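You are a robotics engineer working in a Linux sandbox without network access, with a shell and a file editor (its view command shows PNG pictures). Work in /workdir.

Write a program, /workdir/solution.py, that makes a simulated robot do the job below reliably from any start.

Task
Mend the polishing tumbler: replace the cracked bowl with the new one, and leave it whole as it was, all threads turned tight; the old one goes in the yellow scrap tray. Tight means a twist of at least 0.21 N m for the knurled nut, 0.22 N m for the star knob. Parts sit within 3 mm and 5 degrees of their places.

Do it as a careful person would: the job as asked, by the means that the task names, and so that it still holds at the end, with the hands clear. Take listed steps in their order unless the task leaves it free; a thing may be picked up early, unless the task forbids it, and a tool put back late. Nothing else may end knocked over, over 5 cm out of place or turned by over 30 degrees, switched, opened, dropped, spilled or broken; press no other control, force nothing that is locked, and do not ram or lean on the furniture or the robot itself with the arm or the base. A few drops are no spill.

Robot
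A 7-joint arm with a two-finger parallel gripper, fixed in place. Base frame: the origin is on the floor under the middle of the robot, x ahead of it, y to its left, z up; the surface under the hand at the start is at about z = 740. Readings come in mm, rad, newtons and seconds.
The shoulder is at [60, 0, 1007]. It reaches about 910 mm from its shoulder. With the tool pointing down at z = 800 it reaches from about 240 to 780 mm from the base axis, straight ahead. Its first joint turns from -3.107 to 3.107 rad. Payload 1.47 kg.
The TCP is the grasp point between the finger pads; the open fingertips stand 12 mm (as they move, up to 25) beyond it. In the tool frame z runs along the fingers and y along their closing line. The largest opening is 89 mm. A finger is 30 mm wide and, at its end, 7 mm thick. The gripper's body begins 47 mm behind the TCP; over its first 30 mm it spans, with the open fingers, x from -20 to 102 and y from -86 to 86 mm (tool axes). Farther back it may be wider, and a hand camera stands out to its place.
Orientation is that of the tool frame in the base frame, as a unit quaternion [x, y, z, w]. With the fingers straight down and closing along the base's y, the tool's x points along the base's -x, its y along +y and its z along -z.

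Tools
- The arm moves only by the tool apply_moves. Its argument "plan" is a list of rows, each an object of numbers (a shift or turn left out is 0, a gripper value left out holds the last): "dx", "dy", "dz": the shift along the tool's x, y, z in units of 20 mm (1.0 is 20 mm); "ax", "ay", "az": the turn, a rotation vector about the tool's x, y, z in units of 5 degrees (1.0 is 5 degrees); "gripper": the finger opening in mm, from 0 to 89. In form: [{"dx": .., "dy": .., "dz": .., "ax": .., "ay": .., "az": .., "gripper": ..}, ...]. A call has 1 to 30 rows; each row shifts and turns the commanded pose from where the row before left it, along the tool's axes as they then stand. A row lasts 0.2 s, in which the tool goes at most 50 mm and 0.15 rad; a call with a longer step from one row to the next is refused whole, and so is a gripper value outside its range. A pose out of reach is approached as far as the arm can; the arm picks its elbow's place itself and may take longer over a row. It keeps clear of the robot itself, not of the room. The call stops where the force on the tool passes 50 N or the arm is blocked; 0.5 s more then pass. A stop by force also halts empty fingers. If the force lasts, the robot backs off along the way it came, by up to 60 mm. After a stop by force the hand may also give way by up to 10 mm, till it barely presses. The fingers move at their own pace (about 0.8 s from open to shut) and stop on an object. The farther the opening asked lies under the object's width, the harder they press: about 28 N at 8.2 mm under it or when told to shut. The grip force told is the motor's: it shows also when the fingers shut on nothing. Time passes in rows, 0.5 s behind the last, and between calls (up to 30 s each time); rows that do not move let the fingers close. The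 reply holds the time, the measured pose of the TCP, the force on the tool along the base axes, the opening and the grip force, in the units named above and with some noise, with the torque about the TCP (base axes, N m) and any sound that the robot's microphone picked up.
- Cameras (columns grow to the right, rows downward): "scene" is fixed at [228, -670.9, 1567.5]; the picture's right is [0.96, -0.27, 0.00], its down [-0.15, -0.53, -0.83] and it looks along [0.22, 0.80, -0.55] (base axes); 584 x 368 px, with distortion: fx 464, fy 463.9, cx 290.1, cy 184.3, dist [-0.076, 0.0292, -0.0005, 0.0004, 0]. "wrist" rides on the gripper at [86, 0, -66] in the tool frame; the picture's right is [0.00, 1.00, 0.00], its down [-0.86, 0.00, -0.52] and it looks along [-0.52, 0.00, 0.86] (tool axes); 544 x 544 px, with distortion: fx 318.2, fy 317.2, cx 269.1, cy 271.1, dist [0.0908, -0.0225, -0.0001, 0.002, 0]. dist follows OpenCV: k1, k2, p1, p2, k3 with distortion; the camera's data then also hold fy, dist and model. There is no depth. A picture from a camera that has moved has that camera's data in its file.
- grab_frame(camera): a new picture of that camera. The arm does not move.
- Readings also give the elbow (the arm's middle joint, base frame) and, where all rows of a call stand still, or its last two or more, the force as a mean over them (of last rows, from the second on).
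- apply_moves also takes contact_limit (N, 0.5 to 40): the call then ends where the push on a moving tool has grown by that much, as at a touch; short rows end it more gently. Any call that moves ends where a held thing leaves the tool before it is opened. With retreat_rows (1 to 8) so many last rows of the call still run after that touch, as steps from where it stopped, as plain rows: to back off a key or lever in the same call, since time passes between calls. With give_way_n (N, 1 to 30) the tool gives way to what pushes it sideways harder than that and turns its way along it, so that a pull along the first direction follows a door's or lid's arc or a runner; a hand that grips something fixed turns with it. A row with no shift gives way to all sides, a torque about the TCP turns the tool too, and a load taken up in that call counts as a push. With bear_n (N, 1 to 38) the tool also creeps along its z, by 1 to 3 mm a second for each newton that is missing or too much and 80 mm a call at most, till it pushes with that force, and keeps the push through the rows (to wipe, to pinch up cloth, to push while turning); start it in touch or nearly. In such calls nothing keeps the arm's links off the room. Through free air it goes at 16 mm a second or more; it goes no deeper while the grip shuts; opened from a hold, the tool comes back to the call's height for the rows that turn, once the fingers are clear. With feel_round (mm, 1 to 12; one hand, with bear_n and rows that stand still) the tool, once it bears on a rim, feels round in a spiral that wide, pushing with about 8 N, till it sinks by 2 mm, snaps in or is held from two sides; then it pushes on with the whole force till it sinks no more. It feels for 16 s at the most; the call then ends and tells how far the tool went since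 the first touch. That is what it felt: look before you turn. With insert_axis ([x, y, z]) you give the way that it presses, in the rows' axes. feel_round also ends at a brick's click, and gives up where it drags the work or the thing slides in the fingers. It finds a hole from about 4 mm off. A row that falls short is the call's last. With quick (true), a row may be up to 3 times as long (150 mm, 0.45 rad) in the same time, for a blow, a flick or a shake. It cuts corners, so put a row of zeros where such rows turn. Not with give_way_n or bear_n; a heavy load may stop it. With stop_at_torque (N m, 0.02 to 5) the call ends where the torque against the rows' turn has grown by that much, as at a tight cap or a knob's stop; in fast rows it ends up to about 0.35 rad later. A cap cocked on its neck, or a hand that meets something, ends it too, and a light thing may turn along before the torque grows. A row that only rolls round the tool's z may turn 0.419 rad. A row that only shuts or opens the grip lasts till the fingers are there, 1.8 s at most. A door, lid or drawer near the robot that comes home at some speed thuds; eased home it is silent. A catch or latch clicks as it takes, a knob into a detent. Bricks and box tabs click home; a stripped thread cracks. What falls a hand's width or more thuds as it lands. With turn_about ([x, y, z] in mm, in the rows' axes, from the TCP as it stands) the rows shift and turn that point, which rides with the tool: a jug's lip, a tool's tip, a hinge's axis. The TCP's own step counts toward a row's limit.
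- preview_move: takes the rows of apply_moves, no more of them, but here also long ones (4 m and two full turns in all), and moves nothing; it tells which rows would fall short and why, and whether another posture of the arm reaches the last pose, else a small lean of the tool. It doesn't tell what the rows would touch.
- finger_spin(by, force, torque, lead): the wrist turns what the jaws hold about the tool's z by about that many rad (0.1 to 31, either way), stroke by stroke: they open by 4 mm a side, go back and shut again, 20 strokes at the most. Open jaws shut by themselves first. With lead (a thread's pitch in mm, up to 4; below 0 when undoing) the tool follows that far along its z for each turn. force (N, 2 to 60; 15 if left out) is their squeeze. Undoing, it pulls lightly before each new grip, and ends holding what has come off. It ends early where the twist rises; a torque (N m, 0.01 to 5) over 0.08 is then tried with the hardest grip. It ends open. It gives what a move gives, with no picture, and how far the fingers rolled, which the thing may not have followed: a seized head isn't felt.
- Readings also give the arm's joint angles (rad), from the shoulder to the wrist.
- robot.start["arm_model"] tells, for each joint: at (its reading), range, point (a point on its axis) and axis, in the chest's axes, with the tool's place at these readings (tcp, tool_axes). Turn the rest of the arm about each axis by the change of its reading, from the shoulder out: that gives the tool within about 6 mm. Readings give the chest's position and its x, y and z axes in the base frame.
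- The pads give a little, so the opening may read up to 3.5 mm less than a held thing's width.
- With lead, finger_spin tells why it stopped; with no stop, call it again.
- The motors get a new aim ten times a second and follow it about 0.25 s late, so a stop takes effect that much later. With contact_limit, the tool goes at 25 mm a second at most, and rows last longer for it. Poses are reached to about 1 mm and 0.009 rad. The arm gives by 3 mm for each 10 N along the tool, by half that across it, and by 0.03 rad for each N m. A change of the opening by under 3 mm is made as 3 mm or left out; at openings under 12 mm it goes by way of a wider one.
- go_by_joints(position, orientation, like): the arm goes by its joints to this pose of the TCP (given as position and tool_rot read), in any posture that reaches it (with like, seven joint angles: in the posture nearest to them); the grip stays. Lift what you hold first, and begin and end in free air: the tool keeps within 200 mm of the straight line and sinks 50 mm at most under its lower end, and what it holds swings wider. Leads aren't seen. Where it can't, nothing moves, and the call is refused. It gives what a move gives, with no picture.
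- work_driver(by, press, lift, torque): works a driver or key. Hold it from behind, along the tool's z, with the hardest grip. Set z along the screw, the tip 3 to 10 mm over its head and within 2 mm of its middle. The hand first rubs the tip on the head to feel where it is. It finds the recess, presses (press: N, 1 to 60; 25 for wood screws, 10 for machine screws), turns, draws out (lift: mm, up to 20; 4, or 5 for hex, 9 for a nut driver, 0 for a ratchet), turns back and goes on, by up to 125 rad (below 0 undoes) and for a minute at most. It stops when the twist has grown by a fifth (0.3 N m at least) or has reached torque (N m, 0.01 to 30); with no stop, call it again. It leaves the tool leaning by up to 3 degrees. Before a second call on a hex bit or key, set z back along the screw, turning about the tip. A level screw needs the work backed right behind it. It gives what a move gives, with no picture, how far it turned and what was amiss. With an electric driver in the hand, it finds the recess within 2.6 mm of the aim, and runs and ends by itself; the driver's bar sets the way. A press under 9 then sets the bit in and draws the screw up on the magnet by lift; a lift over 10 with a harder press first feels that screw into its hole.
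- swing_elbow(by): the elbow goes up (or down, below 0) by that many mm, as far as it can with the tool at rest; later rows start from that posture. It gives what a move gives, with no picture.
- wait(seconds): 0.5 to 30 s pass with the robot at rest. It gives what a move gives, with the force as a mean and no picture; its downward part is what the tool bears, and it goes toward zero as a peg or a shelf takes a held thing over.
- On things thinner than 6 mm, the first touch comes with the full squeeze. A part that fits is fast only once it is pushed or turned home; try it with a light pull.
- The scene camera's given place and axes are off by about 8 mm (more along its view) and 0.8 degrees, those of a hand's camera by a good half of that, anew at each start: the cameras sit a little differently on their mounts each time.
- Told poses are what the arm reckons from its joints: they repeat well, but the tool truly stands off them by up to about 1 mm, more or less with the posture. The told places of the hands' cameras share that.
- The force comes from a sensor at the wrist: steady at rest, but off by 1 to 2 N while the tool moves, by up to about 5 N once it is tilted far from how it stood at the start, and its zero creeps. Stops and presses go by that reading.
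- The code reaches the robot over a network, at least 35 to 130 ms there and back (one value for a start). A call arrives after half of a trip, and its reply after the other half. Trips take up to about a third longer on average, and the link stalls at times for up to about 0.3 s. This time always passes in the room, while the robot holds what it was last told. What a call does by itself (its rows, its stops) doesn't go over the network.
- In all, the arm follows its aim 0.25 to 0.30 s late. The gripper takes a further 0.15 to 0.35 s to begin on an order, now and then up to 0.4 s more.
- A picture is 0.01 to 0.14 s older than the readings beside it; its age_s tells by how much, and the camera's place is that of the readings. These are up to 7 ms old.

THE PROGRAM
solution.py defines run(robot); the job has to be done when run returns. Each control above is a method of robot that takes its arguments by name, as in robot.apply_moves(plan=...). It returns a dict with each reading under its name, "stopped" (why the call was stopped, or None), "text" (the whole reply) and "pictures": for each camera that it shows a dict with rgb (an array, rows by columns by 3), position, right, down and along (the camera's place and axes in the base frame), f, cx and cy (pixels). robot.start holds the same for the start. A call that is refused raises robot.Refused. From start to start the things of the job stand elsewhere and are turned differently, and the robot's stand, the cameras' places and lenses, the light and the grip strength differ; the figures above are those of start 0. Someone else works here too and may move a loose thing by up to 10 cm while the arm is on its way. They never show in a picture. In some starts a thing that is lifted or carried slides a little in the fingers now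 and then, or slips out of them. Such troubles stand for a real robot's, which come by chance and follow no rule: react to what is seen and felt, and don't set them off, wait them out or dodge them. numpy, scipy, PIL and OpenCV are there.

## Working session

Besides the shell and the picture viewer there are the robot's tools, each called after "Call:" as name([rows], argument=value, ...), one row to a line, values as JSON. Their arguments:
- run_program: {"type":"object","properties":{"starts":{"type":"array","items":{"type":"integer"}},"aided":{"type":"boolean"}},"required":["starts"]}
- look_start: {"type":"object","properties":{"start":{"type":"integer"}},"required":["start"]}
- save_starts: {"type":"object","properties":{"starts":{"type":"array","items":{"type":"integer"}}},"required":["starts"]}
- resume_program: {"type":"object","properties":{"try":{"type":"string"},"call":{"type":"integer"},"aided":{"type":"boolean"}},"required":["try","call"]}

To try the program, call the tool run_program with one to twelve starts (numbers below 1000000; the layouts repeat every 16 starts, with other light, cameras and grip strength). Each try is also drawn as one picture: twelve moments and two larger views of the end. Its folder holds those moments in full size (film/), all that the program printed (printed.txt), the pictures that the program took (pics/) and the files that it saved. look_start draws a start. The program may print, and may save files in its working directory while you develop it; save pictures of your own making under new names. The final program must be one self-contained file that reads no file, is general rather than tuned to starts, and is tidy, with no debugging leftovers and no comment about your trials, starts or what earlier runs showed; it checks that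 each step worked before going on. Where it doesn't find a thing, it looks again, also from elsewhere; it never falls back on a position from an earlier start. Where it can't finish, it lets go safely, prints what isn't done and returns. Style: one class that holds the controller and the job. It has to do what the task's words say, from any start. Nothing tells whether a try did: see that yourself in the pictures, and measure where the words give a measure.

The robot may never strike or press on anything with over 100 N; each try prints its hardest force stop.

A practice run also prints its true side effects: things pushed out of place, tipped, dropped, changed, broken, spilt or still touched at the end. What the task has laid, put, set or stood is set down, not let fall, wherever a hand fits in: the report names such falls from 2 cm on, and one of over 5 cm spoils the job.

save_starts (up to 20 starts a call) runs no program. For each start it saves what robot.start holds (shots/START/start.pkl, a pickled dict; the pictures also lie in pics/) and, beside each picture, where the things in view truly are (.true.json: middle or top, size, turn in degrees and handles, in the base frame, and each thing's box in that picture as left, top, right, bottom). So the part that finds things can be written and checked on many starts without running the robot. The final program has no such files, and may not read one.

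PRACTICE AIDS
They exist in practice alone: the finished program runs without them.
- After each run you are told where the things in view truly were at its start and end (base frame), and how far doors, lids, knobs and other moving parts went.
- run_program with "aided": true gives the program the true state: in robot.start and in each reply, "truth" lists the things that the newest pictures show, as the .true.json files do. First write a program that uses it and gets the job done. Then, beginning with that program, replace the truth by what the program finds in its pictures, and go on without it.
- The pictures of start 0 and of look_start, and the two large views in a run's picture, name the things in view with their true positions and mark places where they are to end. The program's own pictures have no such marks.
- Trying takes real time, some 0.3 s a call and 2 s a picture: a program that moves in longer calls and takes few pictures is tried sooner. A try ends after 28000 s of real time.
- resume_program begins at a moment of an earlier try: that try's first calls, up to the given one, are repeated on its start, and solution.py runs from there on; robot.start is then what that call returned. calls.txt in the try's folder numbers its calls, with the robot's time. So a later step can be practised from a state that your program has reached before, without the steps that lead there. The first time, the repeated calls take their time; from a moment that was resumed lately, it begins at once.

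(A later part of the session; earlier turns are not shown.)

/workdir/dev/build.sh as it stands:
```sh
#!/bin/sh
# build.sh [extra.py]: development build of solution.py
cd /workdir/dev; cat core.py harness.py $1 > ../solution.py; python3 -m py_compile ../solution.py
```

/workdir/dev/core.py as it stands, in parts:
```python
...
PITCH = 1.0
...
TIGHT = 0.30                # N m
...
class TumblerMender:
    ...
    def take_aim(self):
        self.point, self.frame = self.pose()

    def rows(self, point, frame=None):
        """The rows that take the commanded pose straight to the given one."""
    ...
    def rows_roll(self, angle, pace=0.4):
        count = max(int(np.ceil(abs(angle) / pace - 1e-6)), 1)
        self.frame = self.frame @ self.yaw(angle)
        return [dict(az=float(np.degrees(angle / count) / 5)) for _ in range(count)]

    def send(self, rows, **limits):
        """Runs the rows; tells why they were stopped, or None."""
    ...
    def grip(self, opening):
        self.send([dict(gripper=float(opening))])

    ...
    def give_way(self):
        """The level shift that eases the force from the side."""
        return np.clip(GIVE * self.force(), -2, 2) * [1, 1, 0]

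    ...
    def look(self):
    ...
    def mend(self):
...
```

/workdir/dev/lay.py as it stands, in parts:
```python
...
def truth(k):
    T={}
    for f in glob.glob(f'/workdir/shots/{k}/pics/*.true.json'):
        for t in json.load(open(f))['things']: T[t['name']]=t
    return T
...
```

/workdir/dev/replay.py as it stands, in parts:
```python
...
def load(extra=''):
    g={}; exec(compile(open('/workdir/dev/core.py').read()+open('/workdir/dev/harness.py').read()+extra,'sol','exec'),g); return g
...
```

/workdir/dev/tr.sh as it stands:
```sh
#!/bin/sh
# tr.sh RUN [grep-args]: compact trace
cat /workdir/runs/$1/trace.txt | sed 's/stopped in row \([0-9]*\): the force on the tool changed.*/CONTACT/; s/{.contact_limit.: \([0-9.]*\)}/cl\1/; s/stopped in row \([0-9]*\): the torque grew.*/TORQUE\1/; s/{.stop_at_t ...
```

Call:
run_program(starts=[70,71,72,73,74,75,76,77,78,79], aided=true)

```text
start 70: the program ran to its end; ended at 835 s after 383 calls; force stops 0; side effects: none; picture: runs/043_start70/film.png
truly, at the start (base frame, mm): tumbler base middle [486.0, 372.0, 843.0], turned -89.0 degrees; new bowl middle [444.0, 569.0, 775.0], turned -90.0 degrees; tumbler lid middle [486.0, 372.0, 907.0], turned -89.0 degrees; red fibre washer middle [486.0, 372.0, 928.0], turned -89.0 degrees; star knob middle [486.0, 372.0, 941.0], turned -89.0 degrees; cracked bowl middle [486.0, 372.0, 860.0], turned -89.0 degrees; yellow scrap tray top [535.0, 166.0, 744.0], turned 92.0 degrees; ribbed washer rest middle [338.0, 160.0, 746.0], turned -90.0 degrees
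truly, at the end (base frame, mm): tumbler base middle [486.0, 371.0, 843.0], turned -87.0 degrees; new bowl middle [485.0, 370.0, 860.0], turned 172.0 degrees; tumbler lid middle [486.0, 370.0, 907.0], turned -62.0 degrees; red fibre washer middle [486.0, 371.0, 928.0], turned -91.0 degrees; star knob middle [486.0, 371.0, 941.0], turned 2.0 degrees; cracked bowl middle [537.0, 168.0, 779.0], turned -28.0 degrees; yellow scrap tray top [535.0, 166.0, 744.0], turned 92.0 degrees; yellow scrap tray middle [535.0, 166.0, 752.0], turned -88.0 degrees; tumbler leaflet middle [784.0, 438.0, 873.0], turned -85.0 degrees; ribbed washer rest middle [338.0, 160.0, 746.0], turned -90.0 degrees
nut [0.23, 0.18, 0.17, 0.03, 0.1, 0.06, 0.03, 0.05, 0.03, 0.03, 0.02, 0.02]
knob [0.35, 0.53, 0.51, 0.22, 0.19, 0.49, 0.3, 0.39, 0.19, 0.34, 0.35, 0.2]
The tumbler is mended.
t 834.6 calls 383

start 71: the program ran to its end; ended at 839 s after 367 calls; force stops 0; side effects: none; picture: runs/043_start71/film.png
truly, at the start (base frame, mm): tumbler base middle [419.0, 422.0, 843.0], turned -113.0 degrees; new bowl middle [371.0, 622.0, 775.0], turned -81.0 degrees; tumbler lid middle [419.0, 422.0, 907.0], turned -113.0 degrees; red fibre washer middle [419.0, 422.0, 928.0], turned -113.0 degrees; star knob middle [419.0, 422.0, 941.0], turned -113.0 degrees; cracked bowl middle [419.0, 422.0, 860.0], turned -113.0 degrees; yellow scrap tray top [498.0, 195.0, 744.0], turned 90.0 degrees; ribbed washer rest middle [338.0, 210.0, 746.0], turned -90.0 degrees; yellow scrap tray middle [498.0, 195.0, 752.0], turned -90.0 degrees
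truly, at the end (base frame, mm): tumbler base middle [418.0, 422.0, 843.0], turned -114.0 degrees; new bowl middle [419.0, 421.0, 860.0], turned -180.0 degrees; tumbler lid middle [418.0, 421.0, 907.0], turned -123.0 degrees; red fibre washer middle [418.0, 422.0, 928.0], turned -115.0 degrees; star knob middle [418.0, 422.0, 941.0], turned -45.0 degrees; cracked bowl middle [499.0, 195.0, 779.0], turned -58.0 degrees; yellow scrap tray top [498.0, 195.0, 744.0], turned 90.0 degrees; ribbed washer rest middle [338.0, 210.0, 746.0], turned -90.0 degrees; yellow scrap tray middle [498.0, 195.0, 752.0], turned -90.0 degrees; tumbler leaflet middle [766.0, 392.0, 873.0], turned -79.0 degrees
nut [0.2, 0.27, 0.21, 0.25, 0.17, 0.24, 0.2, 0.22, 0.06, 0.14, 0.09, 0.1]
knob [0.08, 0.28, 0.13, 0.1, 0.19, 0.13, 0.23, 0.0, 0.03, 0.01, 0.17, 0.01]
The tumbler is mended.
t 839.0 calls 367

start 72: the program ran to its end; ended at 825 s after 366 calls; force stops 0; side effects: none; picture: runs/043_start72/film.png
truly, at the start (base frame, mm): tumbler base middle [422.0, 303.0, 843.0], turned -108.0 degrees; new bowl middle [510.0, 531.0, 775.0], turned -91.0 degrees; tumbler lid middle [422.0, 303.0, 907.0], turned -108.0 degrees; red fibre washer middle [422.0, 303.0, 928.0], turned -108.0 degrees; star knob middle [422.0, 303.0, 941.0], turned -108.0 degrees; cracked bowl middle [422.0, 303.0, 860.0], turned -108.0 degrees; yellow scrap tray top [548.0, 95.0, 744.0], turned 90.0 degrees
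truly, at the end (base frame, mm): tumbler base middle [422.0, 303.0, 843.0], turned -109.0 degrees; new bowl middle [423.0, 302.0, 860.0], turned 175.0 degrees; tumbler lid middle [423.0, 303.0, 907.0], turned -100.0 degrees; red fibre washer middle [422.0, 304.0, 928.0], turned -108.0 degrees; star knob middle [422.0, 303.0, 941.0], turned -124.0 degrees; cracked bowl middle [549.0, 95.0, 779.0], turned -55.0 degrees; yellow scrap tray top [548.0, 95.0, 744.0], turned 90.0 degrees; ribbed washer rest middle [387.0, 111.0, 746.0], turned -89.0 degrees; yellow scrap tray middle [548.0, 95.0, 752.0], turned -90.0 degrees
nut [0.14, 0.18, 0.1, 0.02, 0.02, 0.08, 0.06, 0.0, 0.04, 0.01, 0.02, 0.0]
knob [0.24, 0.4, 0.2, 0.15, 0.29, 0.33, 0.19, 0.32, 0.31, 0.06, 0.22, 0.21]
The tumbler is mended.
t 824.6 calls 366

start 73: the program ran to its end; ended at 836 s after 367 calls; force stops 0; side effects: none; picture: runs/043_start73/film.png
truly, at the start (base frame, mm): tumbler base middle [517.0, 417.0, 843.0], turned -108.0 degrees; new bowl middle [424.0, 630.0, 775.0], turned -121.0 degrees; tumbler lid middle [517.0, 417.0, 907.0], turned -108.0 degrees; red fibre washer middle [517.0, 417.0, 928.0], turned -108.0 degrees; star knob middle [517.0, 417.0, 941.0], turned -108.0 degrees; cracked bowl middle [517.0, 417.0, 860.0], turned -108.0 degrees; yellow scrap tray top [517.0, 202.0, 744.0], turned 90.0 degrees; ribbed washer rest middle [338.0, 210.0, 746.0], turned -90.0 degrees
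truly, at the end (base frame, mm): tumbler base middle [519.0, 418.0, 843.0], turned -106.0 degrees; new bowl middle [518.0, 418.0, 860.0], turned 155.0 degrees; tumbler lid middle [518.0, 419.0, 907.0], turned -59.0 degrees; red fibre washer middle [519.0, 419.0, 928.0], turned -107.0 degrees; star knob middle [519.0, 418.0, 941.0], turned -26.0 degrees; cracked bowl middle [516.0, 204.0, 779.0], turned -43.0 degrees; yellow scrap tray top [517.0, 202.0, 744.0], turned 90.0 degrees; tumbler leaflet middle [783.0, 350.0, 873.0], turned -91.0 degrees; yellow scrap tray middle [517.0, 202.0, 752.0], turned -90.0 degrees; ribbed washer rest middle [338.0, 210.0, 746.0], turned -90.0 degrees
nut [0.23, 0.17, 0.18, 0.16, 0.15, 0.11, 0.09, 0.11, 0.09, 0.07, 0.04, 0.03]
knob [0.05, 0.05, 0.03, 0.1, 0.02, 0.05, 0.05, 0.01, 0.03, 0.05, 0.04, 0.03]
The tumbler is mended.
t 836.1 calls 367

start 74: the program ran to its end; ended at 844 s after 360 calls; force stops 0; side effects: none; picture: runs/043_start74/film.png
truly, at the start (base frame, mm): tumbler base middle [458.0, 453.0, 843.0], turned -88.0 degrees; new bowl middle [502.0, 686.0, 775.0], turned -76.0 degrees; tumbler lid middle [458.0, 453.0, 907.0], turned -88.0 degrees; red fibre washer middle [458.0, 453.0, 928.0], turned -88.0 degrees; star knob middle [458.0, 453.0, 941.0], turned -88.0 degrees; cracked bowl middle [458.0, 453.0, 860.0], turned -88.0 degrees; yellow scrap tray top [537.0, 254.0, 744.0], turned 93.0 degrees; ribbed washer rest middle [388.0, 260.0, 746.0], turned -90.0 degrees
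truly, at the end (base frame, mm): tumbler base middle [458.0, 453.0, 843.0], turned -89.0 degrees; new bowl middle [458.0, 452.0, 860.0], turned -114.0 degrees; tumbler lid middle [459.0, 453.0, 907.0], turned -89.0 degrees; red fibre washer middle [458.0, 454.0, 928.0], turned -89.0 degrees; star knob middle [458.0, 453.0, 941.0], turned -13.0 degrees; cracked bowl middle [539.0, 254.0, 779.0], turned -26.0 degrees; yellow scrap tray top [537.0, 254.0, 744.0], turned 93.0 degrees; ribbed washer rest middle [388.0, 260.0, 746.0], turned -90.0 degrees; yellow scrap tray middle [537.0, 254.0, 752.0], turned -87.0 degrees; tumbler leaflet middle [848.0, 448.0, 873.0], turned -86.0 degrees
nut [0.02, 0.0, 0.05, 0.0, 0.04, 0.02, 0.0, 0.02, 0.08, 0.05, 0.07, 0.07]
knob [0.2, 0.0, 0.06, 0.0, 0.06, 0.01, 0.16, 0.34, 0.08, 0.3, 0.08, 0.26]
The tumbler is mended.
t 843.7 calls 360

start 75: the program ran to its end; ended at 868 s after 403 calls; force stops 0; side effects: none; picture: runs/043_start75/film.png
truly, at the start (base frame, mm): tumbler base middle [361.0, 514.0, 843.0], turned -52.0 degrees; new bowl middle [481.0, 738.0, 775.0], turned -75.0 degrees; tumbler lid middle [361.0, 514.0, 907.0], turned -52.0 degrees; red fibre washer middle [361.0, 514.0, 928.0], turned -52.0 degrees; star knob middle [361.0, 514.0, 941.0], turned -52.0 degrees; cracked bowl middle [361.0, 514.0, 860.0], turned -52.0 degrees; yellow scrap tray top [498.0, 295.0, 744.0], turned 90.0 degrees
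truly, at the end (base frame, mm): tumbler base middle [361.0, 514.0, 843.0], turned -53.0 degrees; new bowl middle [361.0, 514.0, 860.0], turned -94.0 degrees; tumbler lid middle [361.0, 515.0, 907.0], turned -46.0 degrees; red fibre washer middle [361.0, 514.0, 928.0], turned -44.0 degrees; star knob middle [361.0, 514.0, 941.0], turned 111.0 degrees; cracked bowl middle [502.0, 294.0, 779.0], turned 2.0 degrees; yellow scrap tray top [498.0, 295.0, 744.0], turned 90.0 degrees; ribbed washer rest middle [338.0, 310.0, 746.0], turned -90.0 degrees; yellow scrap tray middle [498.0, 295.0, 752.0], turned -90.0 degrees
nut [0.23, 0.16, 0.18, 0.19, 0.13, 0.17, 0.14, 0.13, 0.01, 0.02, 0.05, 0.06]
the star knob is not where it was; trying again
knob [0.13, 0.35, 0.21, 0.31, 0.12, 0.06, 0.06, 0.17, 0.18, 0.1, 0.25, 0.22]
The tumbler is mended.
t 867.7 calls 403

start 76: the program ran to its end; ended at 804 s after 362 calls; force stops 0; side effects: none; picture: runs/043_start76/film.png
truly, at the start (base frame, mm): tumbler base middle [332.0, 422.0, 843.0], turned -78.0 degrees; new bowl middle [399.0, 629.0, 775.0], turned -81.0 degrees; tumbler lid middle [332.0, 422.0, 907.0], turned -78.0 degrees; red fibre washer middle [332.0, 422.0, 928.0], turned -78.0 degrees; star knob middle [332.0, 422.0, 941.0], turned -78.0 degrees; cracked bowl middle [332.0, 422.0, 860.0], turned -78.0 degrees; yellow scrap tray top [448.0, 195.0, 744.0], turned 90.0 degrees; yellow scrap tray middle [448.0, 195.0, 752.0], turned -90.0 degrees; ribbed washer rest middle [288.0, 210.0, 746.0], turned -90.0 degrees; tumbler leaflet middle [720.0, 407.0, 873.0], turned -101.0 degrees
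truly, at the end (base frame, mm): tumbler base middle [333.0, 422.0, 843.0], turned -78.0 degrees; new bowl middle [332.0, 423.0, 860.0], turned -160.0 degrees; tumbler lid middle [332.0, 423.0, 907.0], turned -78.0 degrees; red fibre washer middle [332.0, 422.0, 928.0], turned -78.0 degrees; star knob middle [333.0, 422.0, 941.0], turned 9.0 degrees; cracked bowl middle [449.0, 196.0, 779.0], turned -27.0 degrees; yellow scrap tray top [448.0, 195.0, 744.0], turned 90.0 degrees; ribbed washer rest middle [288.0, 210.0, 746.0], turned -90.0 degrees; yellow scrap tray middle [448.0, 195.0, 752.0], turned -90.0 degrees; tumbler leaflet middle [720.0, 407.0, 873.0], turned -101.0 degrees
nut [0.26, 0.24, 0.23, 0.23, 0.15, 0.23, 0.11, 0.18, 0.15, 0.15, 0.02, 0.03]
knob [0.04, 0.07, 0.32, 0.34, 0.37, 0.37, 0.01, 0.09, 0.22, 0.07, 0.29, 0.29]
The tumbler is mended.
t 804.0 calls 362

start 77: the program ran to its end; ended at 787 s after 362 calls; force stops 0; side effects: none; picture: runs/043_start77/film.png
truly, at the start (base frame, mm): tumbler base middle [329.0, 477.0, 843.0], turned -82.0 degrees; new bowl middle [454.0, 664.0, 775.0], turned -84.0 degrees; tumbler lid middle [329.0, 477.0, 907.0], turned -82.0 degrees; red fibre washer middle [329.0, 477.0, 928.0], turned -82.0 degrees; star knob middle [329.0, 477.0, 941.0], turned -82.0 degrees; cracked bowl middle [329.0, 477.0, 860.0], turned -82.0 degrees; yellow scrap tray top [428.0, 262.0, 744.0], turned 90.0 degrees; ribbed washer rest middle [288.0, 260.0, 746.0], turned -90.0 degrees
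truly, at the end (base frame, mm): tumbler base middle [329.0, 477.0, 843.0], turned -82.0 degrees; new bowl middle [329.0, 478.0, 860.0], turned -101.0 degrees; tumbler lid middle [329.0, 478.0, 907.0], turned -82.0 degrees; red fibre washer middle [329.0, 478.0, 928.0], turned -82.0 degrees; star knob middle [329.0, 477.0, 941.0], turned 6.0 degrees; cracked bowl middle [427.0, 263.0, 779.0], turned -26.0 degrees; yellow scrap tray top [428.0, 262.0, 744.0], turned 90.0 degrees; ribbed washer rest middle [288.0, 260.0, 746.0], turned -90.0 degrees; yellow scrap tray middle [428.0, 262.0, 752.0], turned -90.0 degrees
nut [0.23, 0.23, 0.09, 0.09, 0.07, 0.13, 0.11, 0.02, 0.03, 0.04, 0.03, 0.01]
knob [0.28, 0.22, 0.29, 0.61, 0.28, 0.31, 0.38, 0.56, 0.57, 0.3, 0.32, 0.0]
The tumbler is mended.
t 787.3 calls 362

start 78: the program ran to its end; ended at 794 s after 360 calls; force stops 0; side effects: none; picture: runs/043_start78/film.png
truly, at the start (base frame, mm): tumbler base middle [431.0, 421.0, 843.0], turned -97.0 degrees; new bowl middle [494.0, 645.0, 775.0], turned -87.0 degrees; tumbler lid middle [431.0, 421.0, 907.0], turned -97.0 degrees; red fibre washer middle [431.0, 421.0, 928.0], turned -97.0 degrees; star knob middle [431.0, 421.0, 941.0], turned -97.0 degrees; cracked bowl middle [431.0, 421.0, 860.0], turned -97.0 degrees; yellow scrap tray top [490.0, 209.0, 744.0], turned 89.0 degrees
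truly, at the end (base frame, mm): tumbler base middle [431.0, 421.0, 843.0], turned -97.0 degrees; new bowl middle [432.0, 421.0, 860.0], turned -91.0 degrees; tumbler lid middle [432.0, 421.0, 907.0], turned -97.0 degrees; red fibre washer middle [432.0, 421.0, 928.0], turned -96.0 degrees; star knob middle [431.0, 421.0, 941.0], turned -24.0 degrees; cracked bowl middle [490.0, 209.0, 779.0], turned -37.0 degrees; yellow scrap tray top [490.0, 209.0, 744.0], turned 89.0 degrees; yellow scrap tray middle [490.0, 209.0, 752.0], turned -91.0 degrees; ribbed washer rest middle [338.0, 210.0, 746.0], turned -90.0 degrees; tumbler leaflet middle [776.0, 413.0, 873.0], turned -85.0 degrees
nut [0.22, 0.23, 0.08, 0.07, 0.18, 0.12, 0.03, 0.06, 0.08, 0.06, 0.01, 0.01]
knob [0.12, 0.14, 0.15, 0.15, 0.24, 0.04, 0.03, 0.01, 0.0, 0.15, 0.05, 0.18]
The tumbler is mended.
t 793.8 calls 360

start 79: the program ran to its end; ended at 837 s after 362 calls; force stops 0; side effects: none; picture: runs/043_start79/film.png
truly, at the start (base frame, mm): tumbler base middle [424.0, 310.0, 843.0], turned -64.0 degrees; new bowl middle [401.0, 549.0, 775.0], turned -94.0 degrees; tumbler lid middle [424.0, 310.0, 907.0], turned -64.0 degrees; red fibre washer middle [424.0, 310.0, 928.0], turned -64.0 degrees; star knob middle [424.0, 310.0, 941.0], turned -64.0 degrees; cracked bowl middle [424.0, 310.0, 860.0], turned -64.0 degrees; yellow scrap tray top [548.0, 95.0, 744.0], turned 90.0 degrees; ribbed washer rest middle [388.0, 110.0, 746.0], turned -90.0 degrees; yellow scrap tray middle [548.0, 95.0, 752.0], turned -90.0 degrees
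truly, at the end (base frame, mm): tumbler base middle [424.0, 310.0, 843.0], turned -71.0 degrees; new bowl middle [424.0, 310.0, 860.0], turned 144.0 degrees; tumbler lid middle [425.0, 311.0, 907.0], turned -65.0 degrees; red fibre washer middle [424.0, 311.0, 928.0], turned -65.0 degrees; star knob middle [424.0, 310.0, 941.0], turned -58.0 degrees; cracked bowl middle [550.0, 95.0, 779.0], turned -12.0 degrees; yellow scrap tray top [548.0, 95.0, 744.0], turned 90.0 degrees; ribbed washer rest middle [388.0, 110.0, 746.0], turned -90.0 degrees; yellow scrap tray middle [548.0, 95.0, 752.0], turned -90.0 degrees
nut [0.06, 0.18, 0.05, 0.15, 0.07, 0.11, 0.02, 0.0, 0.05, 0.02, 0.01, 0.02]
knob [0.03, 0.1, 0.08, 0.03, 0.15, 0.08, 0.34, 0.34, 0.13, 0.14, 0.36, 0.11]
The tumbler is mended.
t 837.4 calls 362
```

```bash
cd /workdir/dev; cat > /tmp/tq.py <<'EOF'
import pickle,sys,numpy as np
run,key=sys.argv[1:3]; which=int(sys.argv[3]); a,b=int(sys.argv[4]),int(sys.argv[5])
d=pickle.load(open(f'/workdir/runs/{run}/calls.pkl','rb'))['calls']
idx=[i for i,c in enumerate(d) if c[0]=='finger_spin'][which]
for n in range(idx-a,idx+b):
    nm,kw,r=d[n]
    if nm=='grab_frame': continue
    t=[t for t in r.get('truth') or [] if key in t['name']]
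    print(n+1,nm[:3],len(kw.get('plan',[])),'z',r['position'][2],'F',r['ft_force'],'Tz',r['ft_torque'][2],'g',r['finger_gap'],'j7',r['joint angles'][6],t and (t[0]['yaw'],t[0]['centre'][2]),(r['stopped'] or '')[:45].replace('stopped in ',''))
EOF
python3 /tmp/tq.py 043_start74 nut 0 4 24; python3 - <<'EOF'
import pickle
d=pickle.load(open('/workdir/runs/043_start74/calls.pkl','rb'))['calls']
i=[i for i,c in enumerate(d) if c[0]=='finger_spin'][0]
print(d[i][2]['text'][:900]); print(d[i-1][2]['stopped']); print([t for t in d[i][2]['truth'] if 'nut' in t['name']])
EOF
```

```text
238 app 15 z 912.7 F [-0.3, -0.5, 2.0] Tz 0.0 g 27.6 j7 -2.032 (168.0, 893.0) 
239 app 11 z 911.6 F [-0.2, 0.9, 1.1] Tz -0.02 g 27.6 j7 2.14 (-85.0, 892.0) 
240 app 15 z 911.4 F [-2.1, -3.2, 2.3] Tz -0.02 g 27.2 j7 -2.018 (-84.0, 892.0) 
241 app 11 z 910.6 F [-0.1, 0.2, 0.1] Tz -0.11 g 26.8 j7 0.4 (133.0, 892.0) row 8: the torque grew by the amou
242 fin 0 z 910.2 F [0.0, 0.1, 0.2] Tz -0.01 g 41.2 j7 0.569 (122.0, 892.0) the twist at the wrist rose to the torque ask
243 app 1 z 924.6 F [0.0, 0.0, 0.0] Tz 0.0 g 41.2 j7 0.569 (122.0, 892.0) 
244 app 2 z 945.5 F [-0.2, -0.1, -0.1] Tz 0.0 g 21.2 j7 0.571 (122.0, 892.0) 
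245 app 1 z 924.5 F [-0.1, -0.2, 0.9] Tz 0.0 g 21.2 j7 0.574 (122.0, 892.0) row 1: the force on the tool chang
246 app 1 z 949.2 F [-0.3, -0.2, 0.0] Tz 0.0 g 21.2 j7 0.572 (122.0, 892.0) 
247 app 1 z 949.9 F [-0.2, -0.2, 0.0] Tz 0.0 g 39.2 j7 0.572 (122.0, 892.0) 
248 app 4 z 996.2 F [-0.2, 0.0, -0.1] Tz -0.01 g 39.2 j7 0.532 (122.0, 892.0) 
249 app 1 z 986.6 F [-0.3, -0.1, 0.1] Tz 0.0 g 39.2 j7 0.534 (122.0, 892.0) 
250 go_ 0 z 986.4 F [-0.3, 0.0, 0.0] Tz 0.01 g 39.2 j7 0.534 (122.0, 892.0) 
251 app 2 z 910.3 F [-0.2, -0.1, 0.2] Tz 0.0 g 39.2 j7 0.541 (122.0, 892.0) 
252 app 1 z 910.6 F [-0.6, -3.0, 1.3] Tz -0.09 g 27.2 j7 0.541 (122.0, 892.0) 
253 app 4 z 910.6 F [-0.6, -1.5, 0.8] Tz -0.13 g 27.2 j7 0.541 (122.0, 892.0) 
254 app 3 z 910.6 F [1.5, 2.0, 0.1] Tz -0.15 g 27.2 j7 0.513 (124.0, 892.0) 
255 app 3 z 910.6 F [1.4, 2.0, 0.1] Tz -0.13 g 27.2 j7 0.489 (125.0, 892.0) 
256 app 3 z 910.5 F [1.9, 1.9, 0.0] Tz -0.18 g 27.2 j7 0.459 (127.0, 892.0) 
257 app 3 z 910.5 F [1.6, 2.9, 0.1] Tz -0.13 g 27.2 j7 0.428 (129.0, 892.0) 
258 app 3 z 910.5 F [1.5, 2.8, 0.2] Tz -0.09 g 27.2 j7 0.396 (131.0, 892.0) 
259 app 3 z 910.5 F [2.0, 2.5, 0.3] Tz -0.15 g 27.2 j7 0.374 (132.0, 892.0) 
260 app 3 z 910.5 F [2.2, 2.4, 0.0] Tz -0.13 g 27.2 j7 0.337 (135.0, 892.0) 
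261 app 3 z 910.5 F [2.5, 2.6, 0.2] Tz -0.11 g 27.2 j7 0.312 (136.0, 892.0) 
262 app 3 z 910.5 F [2.0, 2.6, -0.1] Tz -0.05 g 27.2 j7 0.283 (138.0, 892.0) 
263 app 3 z 910.5 F [2.0, 2.5, 0.1] Tz -0.08 g 27.2 j7 0.255 (140.0, 892.0) 
264 app 3 z 910.5 F [2.0, 2.8, 0.0] Tz -0.06 g 27.2 j7 0.225 (141.0, 892.0) 
265 app 3 z 910.5 F [1.8, 2.7, 0.2] Tz -0.06 g 27.2 j7 0.195 (143.0, 892.0) 
time_s: 581.2
position: [457.7, 453.7, 910.2]
tool_rot: [0.988, 0.155, -0.002, -0.001]
ft_force: [0.0, 0.1, 0.2]
mean force: [-0.15, 0.11, 0.2]
ft_torque: [0.0, 0.01, -0.01]
finger_gap: 41.2
grip_force: 0.1
joint angles: [0.773, 0.501, 0.098, 1.531, -0.049, 1.115, 0.569]
elbow: [189.9, 133.8, 1238.9]
chest position: [0.0, -0.0, 1006.9]
chest axes: [[1.0, 0.0, 0.0], [0.0, 1.0, 0.0], [0.0, 0.0, 1.0]]
fingers rolled: 0.017
strokes: 2
stopped: the twist at the wrist rose to the torque asked for
stopped in row 8: the torque grew by the amount asked; the commanded pose is now the measured one
[{'name': 'knurled nut', 'centre': [458.0, 454.0, 892.0], 'size': [28.0, 28.0, 16.0], 'yaw': 122.0, 'tilt': 0, 'foot_top_z': [884.0, 900.0]}]
```

```bash
cd /workdir/dev; cat > x_a.py <<'EOF'

def job(m):
    r=m.robot; m.take_aim(); m.look(); name='knurled nut'
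    def yaw(): return r.truth[name]['yaw']
    m.send(m.rows_roll(2.0)); m.send(m.rows(m.point+m.give_way())+[{}]*2)
    for step,n in ((0.07,22),(-0.07,22)):
        out=[]
        for k in range(n):
            m.send(m.rows_roll(step)); out.append(f"{m.reading['joint angles'][6]:.2f}/{yaw():.0f}/{m.reading['ft_torque'][2]}")
            if 'crack' in m.reading['text']: out.append('CRACK')
        print(*out)
EOF
./build.sh x_a.py
```

```text
(no output)
```

Call:
resume_program(try="043_start74", call=240, aided=true)

```text
start 74: the program ran to its end; ended at 609 s after 47 calls; force stops 0; side effects: tumbler nut is still touched; picture: runs/044_start74/film.png
truly, at the start (base frame, mm): tumbler base middle [458.0, 453.0, 843.0], turned -88.0 degrees; new bowl middle [502.0, 686.0, 775.0], turned -76.0 degrees; tumbler lid middle [458.0, 453.0, 907.0], turned -88.0 degrees; red fibre washer middle [458.0, 453.0, 928.0], turned -88.0 degrees; star knob middle [458.0, 453.0, 941.0], turned -88.0 degrees; cracked bowl middle [458.0, 453.0, 860.0], turned -88.0 degrees; yellow scrap tray top [537.0, 254.0, 744.0], turned 93.0 degrees; ribbed washer rest middle [388.0, 260.0, 746.0], turned -90.0 degrees
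truly, at the end (base frame, mm): tumbler base middle [458.0, 454.0, 843.0], turned -88.0 degrees; new bowl middle [458.0, 453.0, 860.0], turned -110.0 degrees; rubber cushion middle [457.0, 453.0, 875.0], turned -85.0 degrees; thick steel washer middle [458.0, 454.0, 881.0], turned -86.0 degrees; tumbler lid middle [637.0, 455.0, 758.0], turned -98.0 degrees; red fibre washer middle [390.0, 261.0, 756.0], turned 5.0 degrees; knurled nut middle [458.0, 454.0, 892.0], turned -168.0 degrees; star knob middle [690.0, 330.0, 750.0], turned -7.0 degrees; cracked bowl middle [539.0, 254.0, 779.0], turned -26.0 degrees; yellow scrap tray top [537.0, 254.0, 744.0], turned 93.0 degrees; ribbed washer rest middle [388.0, 260.0, 746.0], turned -90.0 degrees; yellow scrap tray middle [537.0, 254.0, 752.0], turned -87.0 degrees; tumbler leaflet middle [848.0, 448.0, 873.0], turned -86.0 degrees
-0.07/158/0.02 -0.01/154/0.02 0.06/150/0.04 0.13/146/0.04 0.19/142/0.06 0.26/138/0.1 0.33/134/0.15 0.39/131/0.2 0.46/128/0.19 0.52/125/0.25 0.59/123/0.37 0.65/120/0.38 0.71/117/0.45 0.79/116/0.28 0.86/116/0.25 0.92/116/0.2 1.00/116/0.15 1.06/116/0.11 1.13/116/0.11 1.19/116/0.29 1.25/116/0.4 1.32/116/0.2
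1.27/116/-0.05 1.21/116/-0.21 1.15/116/-0.39 1.08/119/-0.37 1.01/123/-0.28 0.94/127/-0.24 0.87/132/-0.16 0.79/135/-0.11 0.72/140/-0.09 0.66/144/-0.07 0.59/148/-0.05 0.53/152/-0.05 0.46/155/-0.04 0.39/159/-0.03 0.33/163/-0.04 0.26/167/-0.02 0.20/171/-0.03 0.13/175/-0.02 0.07/179/-0.04 -0.00/-176/-0.03 -0.07/-172/-0.03 -0.14/-168/-0.03
t 609.0 calls 47
```

```bash
cd /workdir/dev; cat > x_tight.py <<'EOF'

def job(m):
    """practice only: reads the twist that undoes nut and knob"""
    screw0=m.screw_tight
    def screw_tight(part):
        screw0(part)
        yaw=lambda: m.robot.truth[part.name]['yaw']
        y0=yaw(); m.grip(0); out=[f"grip {(yaw()-y0+180)%360-180:.0f}/{m.reading['ft_torque'][2]}"]
        for k in range(7):
            m.send(m.rows_roll(-0.08)); out.append(f"{(yaw()-y0+180)%360-180:.0f}/{-m.reading['ft_torque'][2]}")
        out.append('|')
        for k in range(8):
            m.send(m.rows_roll(0.08)); d=(yaw()-y0+180)%360-180
            if d<12: out.append(f"{d:.0f}/{m.reading['ft_torque'][2]}")
            if d<=0: break
        print(part.key,*out)
        m.reading=m.robot.finger_spin(by=1.5,force=25.0,torque=TIGHT,lead=PITCH); m.take_aim()
    m.screw_tight=screw_tight
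    m.mend()
EOF
./build.sh x_tight.py; ./tr.sh 043_start75 150 | grep -B14 -A14 "is not where it was" | cut -c1-140
```

```text
  #306 apply1 cl5.0 t654.9 p[362.0,514.2,950.2] F[0.4,1.0,1.2] Tz0.02 g27.3 j7 0.113 CONTACT
 feel (946.60,5.00) -> True err [-0.09,-0.08,0.0]
 slide (946.60,7,7) -> True 
  #307 apply2  t656.3 p[362.0,514.1,950.2] F[0.3,0.7,0.4] Tz0.02 g39.3 j7 0.113  
  #308 apply2  t657.2 p[361.5,514.0,996.0] F[0.6,0.5,0.5] Tz0.0 g39.3 j7 0.105  
  #309 pic
 spot (view,fibre,[361.55,513.65,925.0],5) -> {foot=[362.36,513.3,925.0] score=0.60} 
== transfer (knob,put_on)
 unwind () -> None 
  #310 apply1  t658.5 p[361.8,513.8,996.0] F[0.7,0.6,0.5] Tz0.01 g49.1 j7 0.105  
 choose (knob,[654.0,354.0,740.0],(([0.0,0.0,-26.5],0.00)),(-2.10,-1.95,-1 -> {score=40.01 foot=[654.0,354.0,740.0] point=[654.0,354.0,766.5
  #311 apply17  t662.6 p[654.4,353.8,847.1] F[0.9,0.7,1.2] Tz0.02 g49.1 j7 0.915  
  #312 pic
 spot (view,knob,[654.0,354.0,740.0],30) -> None 
!! pick_up: LookupError('the star knob is not where it was')
 unwind () -> None 
  #313 apply1  t663.6 p[653.7,353.9,846.4] F[0.7,0.7,0.3] Tz0.01 g49.1 j7 0.915  
  #314 apply21  t668.4 p[329.8,459.5,1016.1] F[0.2,0.5,0.4] Tz0.01 g49.1 j7 -0.002  
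  #315 apply1  t670.0 p[329.7,459.6,1016.1] F[0.4,0.6,0.4] Tz0.02 g88.8 j7 -0.002  
  #316 pic
 spot (view,lid,[361.55,513.65,889.0],120) -> {foot=[362.07,514.23,889.0] score=0.95} 
 spot (view,knob,[361.55,513.65,931.0],5) -> None 
  #317 apply1  t670.9 p[329.7,459.6,1016.1] F[0.4,0.5,0.5] Tz0.02 g88.8 j7 -0.002  
  #318 apply1  t671.6 p[329.7,459.6,1016.1] F[0.4,0.5,0.4] Tz0.02 g88.8 j7 -0.002  
  #319 pic
 spot (view,knob,[361.55,513.65,900.0],65) -> None 
 patch (view,knob,[361.55,513.65,900.0],65) -> None 
  #320 apply8  t674.0 p[600.3,321.2,1015.9] F[0.2,0.4,0.8] Tz0.0 g88.8 j7 0.016  
  #321 apply1  t674.8 p[599.7,321.3,1015.5] F[0.3,0.8,0.4] Tz-0.01 g88.8 j7 0.017  
```

Call:
run_program(starts=[80,81,82,83,84,85,86,87], aided=true)

```text
start 80: the program ran to its end; ended at 806 s after 369 calls; force stops 0; side effects: none; picture: runs/045_start80/film.png
truly, at the start (base frame, mm): tumbler base middle [509.0, 336.0, 843.0], turned -91.0 degrees; new bowl middle [489.0, 541.0, 775.0], turned -52.0 degrees; tumbler lid middle [509.0, 336.0, 907.0], turned -91.0 degrees; red fibre washer middle [509.0, 336.0, 928.0], turned -91.0 degrees; star knob middle [509.0, 336.0, 941.0], turned -91.0 degrees; cracked bowl middle [509.0, 336.0, 860.0], turned -91.0 degrees; yellow scrap tray top [560.0, 126.0, 744.0], turned 92.0 degrees
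truly, at the end (base frame, mm): tumbler base middle [509.0, 335.0, 843.0], turned -92.0 degrees; new bowl middle [509.0, 336.0, 860.0], turned -133.0 degrees; tumbler lid middle [509.0, 336.0, 907.0], turned -15.0 degrees; red fibre washer middle [509.0, 336.0, 928.0], turned -93.0 degrees; star knob middle [509.0, 335.0, 941.0], turned -22.0 degrees; cracked bowl middle [561.0, 126.0, 779.0], turned -31.0 degrees; yellow scrap tray top [560.0, 126.0, 744.0], turned 92.0 degrees; tumbler leaflet middle [799.0, 307.0, 873.0], turned -86.0 degrees; yellow scrap tray middle [560.0, 126.0, 752.0], turned -88.0 degrees; ribbed washer rest middle [388.0, 110.0, 746.0], turned -90.0 degrees
the new bowl was missed; trying again
nut grip 0/-0.01 4/0.12 9/0.14 14/0.08 18/0.03 23/0.03 28/-0.0 32/-0.0 | 10/0.2 5/0.25 1/0.35 -2/0.36
knob grip 0/0.21 0/0.23 0/0.3 5/0.33 9/0.21 14/0.09 18/0.19 23/0.15 | 10/0.3 6/0.43 2/0.45 -3/0.33
The tumbler is mended.
t 806.3 calls 369

start 81: the program ran to its end; ended at 961 s after 455 calls; force stops 0; side effects: tumbler seal on the floor; picture: runs/045_start81/film.png
truly, at the start (base frame, mm): tumbler base middle [635.0, 314.0, 843.0], turned -122.0 degrees; new bowl middle [478.0, 546.0, 775.0], turned -110.0 degrees; tumbler lid middle [635.0, 314.0, 907.0], turned -122.0 degrees; red fibre washer middle [635.0, 314.0, 928.0], turned -122.0 degrees; star knob middle [635.0, 314.0, 941.0], turned -122.0 degrees; cracked bowl middle [635.0, 314.0, 860.0], turned -122.0 degrees; yellow scrap tray top [598.0, 95.0, 744.0], turned 90.0 degrees
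truly, at the end (base frame, mm): tumbler base middle [633.0, 314.0, 843.0], turned -134.0 degrees; new bowl middle [634.0, 314.0, 860.0], turned 128.0 degrees; tumbler lid middle [634.0, 315.0, 907.0], turned -137.0 degrees; star knob middle [633.0, 314.0, 941.0], turned 78.0 degrees; cracked bowl middle [603.0, 95.0, 779.0], turned -58.0 degrees; tumbler leaflet middle [883.0, 342.0, 873.0], turned -91.0 degrees; yellow scrap tray middle [598.0, 95.0, 752.0], turned -90.0 degrees; ribbed washer rest middle [438.0, 110.0, 746.0], turned -90.0 degrees
nut grip 0/-0.06 4/0.2 8/0.16 13/0.12 18/0.07 22/0.05 27/0.06 32/0.02 | 9/0.18 5/0.25 2/0.3 -1/0.38
the star knob slipped from the fingers; trying again
the hand was stopped on its way to the star knob; trying again
knob grip 0/-0.01 4/0.31 9/0.22 13/0.2 18/0.14 22/0.09 27/0.04 32/0.03 | 10/0.22 5/0.26 1/0.26 -2/0.61
The tumbler is mended.
t 960.9 calls 455

start 82: the program ran to its end; ended at 821 s after 361 calls; force stops 1, the hardest at 50 N; side effects: none; picture: runs/045_start82/film.png
truly, at the start (base frame, mm): tumbler base middle [482.0, 486.0, 843.0], turned -91.0 degrees; new bowl middle [441.0, 677.0, 775.0], turned -95.0 degrees; tumbler lid middle [482.0, 486.0, 907.0], turned -91.0 degrees; red fibre washer middle [482.0, 486.0, 928.0], turned -91.0 degrees; star knob middle [482.0, 486.0, 941.0], turned -91.0 degrees; cracked bowl middle [482.0, 486.0, 860.0], turned -91.0 degrees; yellow scrap tray top [541.0, 258.0, 744.0], turned 83.0 degrees
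truly, at the end (base frame, mm): tumbler base middle [483.0, 485.0, 843.0], turned -100.0 degrees; new bowl middle [482.0, 485.0, 860.0], turned -112.0 degrees; tumbler lid middle [483.0, 486.0, 907.0], turned -90.0 degrees; red fibre washer middle [483.0, 486.0, 928.0], turned -82.0 degrees; star knob middle [483.0, 485.0, 941.0], turned -12.0 degrees; cracked bowl middle [543.0, 258.0, 779.0], turned -30.0 degrees; yellow scrap tray top [541.0, 258.0, 744.0], turned 83.0 degrees; yellow scrap tray middle [541.0, 258.0, 752.0], turned -97.0 degrees; ribbed washer rest middle [388.0, 261.0, 746.0], turned -90.0 degrees; tumbler leaflet middle [839.0, 500.0, 873.0], turned -99.0 degrees
nut grip 0/-0.01 4/0.21 9/0.13 14/0.1 18/0.09 23/0.06 27/0.04 32/0.03 |
knob grip 0/0.1 4/0.19 9/0.04 13/0.13 18/0.01 22/0.07 27/0.02 32/0.05 | 9/0.18 5/0.2 1/0.21 -4/0.2
The tumbler is mended.
t 821.0 calls 361

start 83: the program ran to its end; ended at 784 s after 351 calls; force stops 0; side effects: none; picture: runs/045_start83/film.png
truly, at the start (base frame, mm): tumbler base middle [368.0, 365.0, 843.0], turned -108.0 degrees; new bowl middle [345.0, 557.0, 775.0], turned -88.0 degrees; tumbler lid middle [368.0, 365.0, 907.0], turned -108.0 degrees; red fibre washer middle [368.0, 365.0, 928.0], turned -108.0 degrees; star knob middle [368.0, 365.0, 941.0], turned -108.0 degrees; cracked bowl middle [368.0, 365.0, 860.0], turned -108.0 degrees; yellow scrap tray top [505.0, 155.0, 744.0], turned 91.0 degrees; ribbed washer rest middle [338.0, 160.0, 746.0], turned -90.0 degrees; yellow scrap tray middle [505.0, 155.0, 752.0], turned -89.0 degrees
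truly, at the end (base frame, mm): tumbler base middle [368.0, 365.0, 843.0], turned -111.0 degrees; new bowl middle [368.0, 365.0, 860.0], turned 171.0 degrees; tumbler lid middle [368.0, 365.0, 907.0], turned -108.0 degrees; red fibre washer middle [367.0, 365.0, 928.0], turned -118.0 degrees; star knob middle [368.0, 365.0, 941.0], turned -38.0 degrees; cracked bowl middle [506.0, 155.0, 779.0], turned -58.0 degrees; yellow scrap tray top [505.0, 155.0, 744.0], turned 91.0 degrees; ribbed washer rest middle [338.0, 160.0, 746.0], turned -90.0 degrees; yellow scrap tray middle [505.0, 155.0, 752.0], turned -89.0 degrees
nut grip 0/-0.04 4/0.21 8/0.14 13/0.11 18/0.01 22/0.05 27/0.02 32/0.03 | 8/0.21 4/0.28 0/0.27
knob grip 0/0.28 0/0.29 0/0.29 5/0.39 9/0.02 14/0.19 18/0.22 23/0.05 | 10/0.25 5/0.31 1/0.36 -3/0.59
The tumbler is mended.
t 784.0 calls 351

start 84: the program ran to its end; ended at 784 s after 353 calls; force stops 0; side effects: none; picture: runs/045_start84/film.png
truly, at the start (base frame, mm): tumbler base middle [489.0, 317.0, 843.0], turned -71.0 degrees; new bowl middle [500.0, 550.0, 775.0], turned -80.0 degrees; tumbler lid middle [489.0, 317.0, 907.0], turned -71.0 degrees; red fibre washer middle [489.0, 317.0, 928.0], turned -71.0 degrees; star knob middle [489.0, 317.0, 941.0], turned -71.0 degrees; cracked bowl middle [489.0, 317.0, 860.0], turned -71.0 degrees; yellow scrap tray top [580.0, 108.0, 744.0], turned 90.0 degrees; ribbed washer rest middle [438.0, 110.0, 746.0], turned -90.0 degrees; yellow scrap tray middle [580.0, 108.0, 752.0], turned -90.0 degrees
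truly, at the end (base frame, mm): tumbler base middle [489.0, 317.0, 843.0], turned -71.0 degrees; new bowl middle [488.0, 317.0, 860.0], turned -177.0 degrees; tumbler lid middle [489.0, 317.0, 907.0], turned -62.0 degrees; red fibre washer middle [489.0, 317.0, 928.0], turned -66.0 degrees; star knob middle [489.0, 317.0, 941.0], turned 56.0 degrees; cracked bowl middle [581.0, 108.0, 779.0], turned -14.0 degrees; ribbed washer rest middle [438.0, 110.0, 746.0], turned -90.0 degrees; yellow scrap tray middle [580.0, 108.0, 752.0], turned -90.0 degrees; tumbler leaflet middle [857.0, 415.0, 873.0], turned -80.0 degrees
nut grip 0/-0.07 4/0.16 9/0.11 13/0.02 18/0.06 23/0.03 27/0.03 32/0.01 | 9/0.17 4/0.23 1/0.3 -2/0.34
knob grip 0/0.14 4/0.15 9/0.07 14/0.09 18/0.1 23/-0.05 27/0.05 32/0.01 | 10/0.16 5/0.26 1/0.1 -3/0.31
The tumbler is mended.
t 783.6 calls 353

start 85: the program ran to its end; ended at 790 s after 355 calls; force stops 0; side effects: none; picture: runs/045_start85/film.png
truly, at the start (base frame, mm): tumbler base middle [467.0, 520.0, 843.0], turned -106.0 degrees; new bowl middle [452.0, 723.0, 775.0], turned -78.0 degrees; tumbler lid middle [467.0, 520.0, 907.0], turned -106.0 degrees; red fibre washer middle [467.0, 520.0, 928.0], turned -106.0 degrees; star knob middle [467.0, 520.0, 941.0], turned -106.0 degrees; cracked bowl middle [467.0, 520.0, 860.0], turned -106.0 degrees; yellow scrap tray top [553.0, 304.0, 744.0], turned 88.0 degrees; ribbed washer rest middle [388.0, 310.0, 746.0], turned -90.0 degrees
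truly, at the end (base frame, mm): tumbler base middle [467.0, 520.0, 843.0], turned -106.0 degrees; new bowl middle [467.0, 521.0, 860.0], turned -71.0 degrees; tumbler lid middle [468.0, 520.0, 907.0], turned -107.0 degrees; red fibre washer middle [468.0, 520.0, 928.0], turned -107.0 degrees; star knob middle [467.0, 520.0, 941.0], turned -25.0 degrees; cracked bowl middle [558.0, 303.0, 779.0], turned -43.0 degrees; yellow scrap tray top [553.0, 304.0, 744.0], turned 88.0 degrees; ribbed washer rest middle [388.0, 310.0, 746.0], turned -90.0 degrees; yellow scrap tray middle [553.0, 304.0, 752.0], turned -92.0 degrees; tumbler leaflet middle [828.0, 603.0, 873.0], turned -106.0 degrees
nut grip 0/-0.01 4/0.27 9/0.19 14/0.12 18/0.07 23/0.04 27/0.04 32/0.04 | 9/0.19 5/0.21 1/0.31 -2/0.36
knob grip 0/0.07 4/0.22 8/0.15 13/0.12 17/0.09 22/0.05 26/0.01 31/0.03 | 9/0.17 4/0.23 0/0.26
The tumbler is mended.
t 790.4 calls 355

start 86: the program ran to its end; ended at 851 s after 451 calls; force stops 0; side effects: none; picture: runs/045_start86/film.png
truly, at the start (base frame, mm): tumbler base middle [486.0, 372.0, 843.0], turned -89.0 degrees; new bowl middle [444.0, 569.0, 775.0], turned -90.0 degrees; tumbler lid middle [486.0, 372.0, 907.0], turned -89.0 degrees; red fibre washer middle [486.0, 372.0, 928.0], turned -89.0 degrees; star knob middle [486.0, 372.0, 941.0], turned -89.0 degrees; cracked bowl middle [486.0, 372.0, 860.0], turned -89.0 degrees; yellow scrap tray top [535.0, 166.0, 744.0], turned 92.0 degrees; ribbed washer rest middle [338.0, 160.0, 746.0], turned -90.0 degrees; yellow scrap tray middle [535.0, 166.0, 752.0], turned -88.0 degrees
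truly, at the end (base frame, mm): 
the knurled nut slipped from the fingers; trying again
the knurled nut is out of reach; stripping the stud to get at it
the hand was stopped on its way to the knurled nut; trying again
the hand was stopped on its way to the knurled nut; trying again
the hand was stopped on its way to the knurled nut; trying again
the knurled nut is out of reach; trying again
the hand was stopped on its way to the knurled nut; trying again
the hand was stopped on its way to the knurled nut; trying again
the hand was stopped on its way to the knurled nut; trying again
the knurled nut is out of reach; trying again
the hand was stopped on its way to the knurled nut; trying again
the hand was stopped on its way to the knurled nut; trying again
Stopped: the knurled nut could not be moved. Not done: fit the new bowl, fit the rubber cushion, fit the steel washer, fit the knurled nut, fit the lid, fit the fibre washer, fit the star knob.
t 850.8 calls 451

start 87: the program ran to its end; ended at 792 s after 373 calls; force stops 1, the hardest at 50 N; side effects: none; picture: runs/045_start87/film.png
truly, at the start (base frame, mm): tumbler base middle [418.0, 422.0, 843.0], turned -113.0 degrees; new bowl middle [371.0, 622.0, 775.0], turned -80.0 degrees; tumbler lid middle [418.0, 422.0, 907.0], turned -113.0 degrees; red fibre washer middle [418.0, 422.0, 928.0], turned -113.0 degrees; star knob middle [418.0, 422.0, 941.0], turned -113.0 degrees; cracked bowl middle [418.0, 422.0, 860.0], turned -113.0 degrees; yellow scrap tray top [498.0, 195.0, 744.0], turned 90.0 degrees; ribbed washer rest middle [338.0, 210.0, 746.0], turned -90.0 degrees
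truly, at the end (base frame, mm): tumbler base middle [419.0, 424.0, 843.0], turned -113.0 degrees; new bowl middle [419.0, 424.0, 860.0], turned -177.0 degrees; tumbler lid middle [419.0, 423.0, 907.0], turned -116.0 degrees; red fibre washer middle [419.0, 425.0, 928.0], turned -113.0 degrees; star knob middle [419.0, 424.0, 941.0], turned -46.0 degrees; cracked bowl middle [498.0, 196.0, 779.0], turned -59.0 degrees; yellow scrap tray top [498.0, 195.0, 744.0], turned 90.0 degrees; ribbed washer rest middle [338.0, 210.0, 746.0], turned -90.0 degrees; yellow scrap tray middle [498.0, 195.0, 752.0], turned -90.0 degrees; tumbler leaflet middle [766.0, 393.0, 873.0], turned -79.0 degrees
the lid slipped from the fingers; trying again
nut grip 0/-0.1 4/0.24 8/0.04 13/0.14 18/0.09 22/0.06 27/0.05 31/0.04 | 9/0.22 6/0.25 2/0.34 -1/0.42
knob grip 0/-0.04 4/0.23 9/0.2 13/0.16 18/0.12 23/-0.06 27/0.07 32/0.03 | 10/0.14 5/0.26 1/0.34 -3/0.23
The tumbler is mended.
t 791.5 calls 373
```

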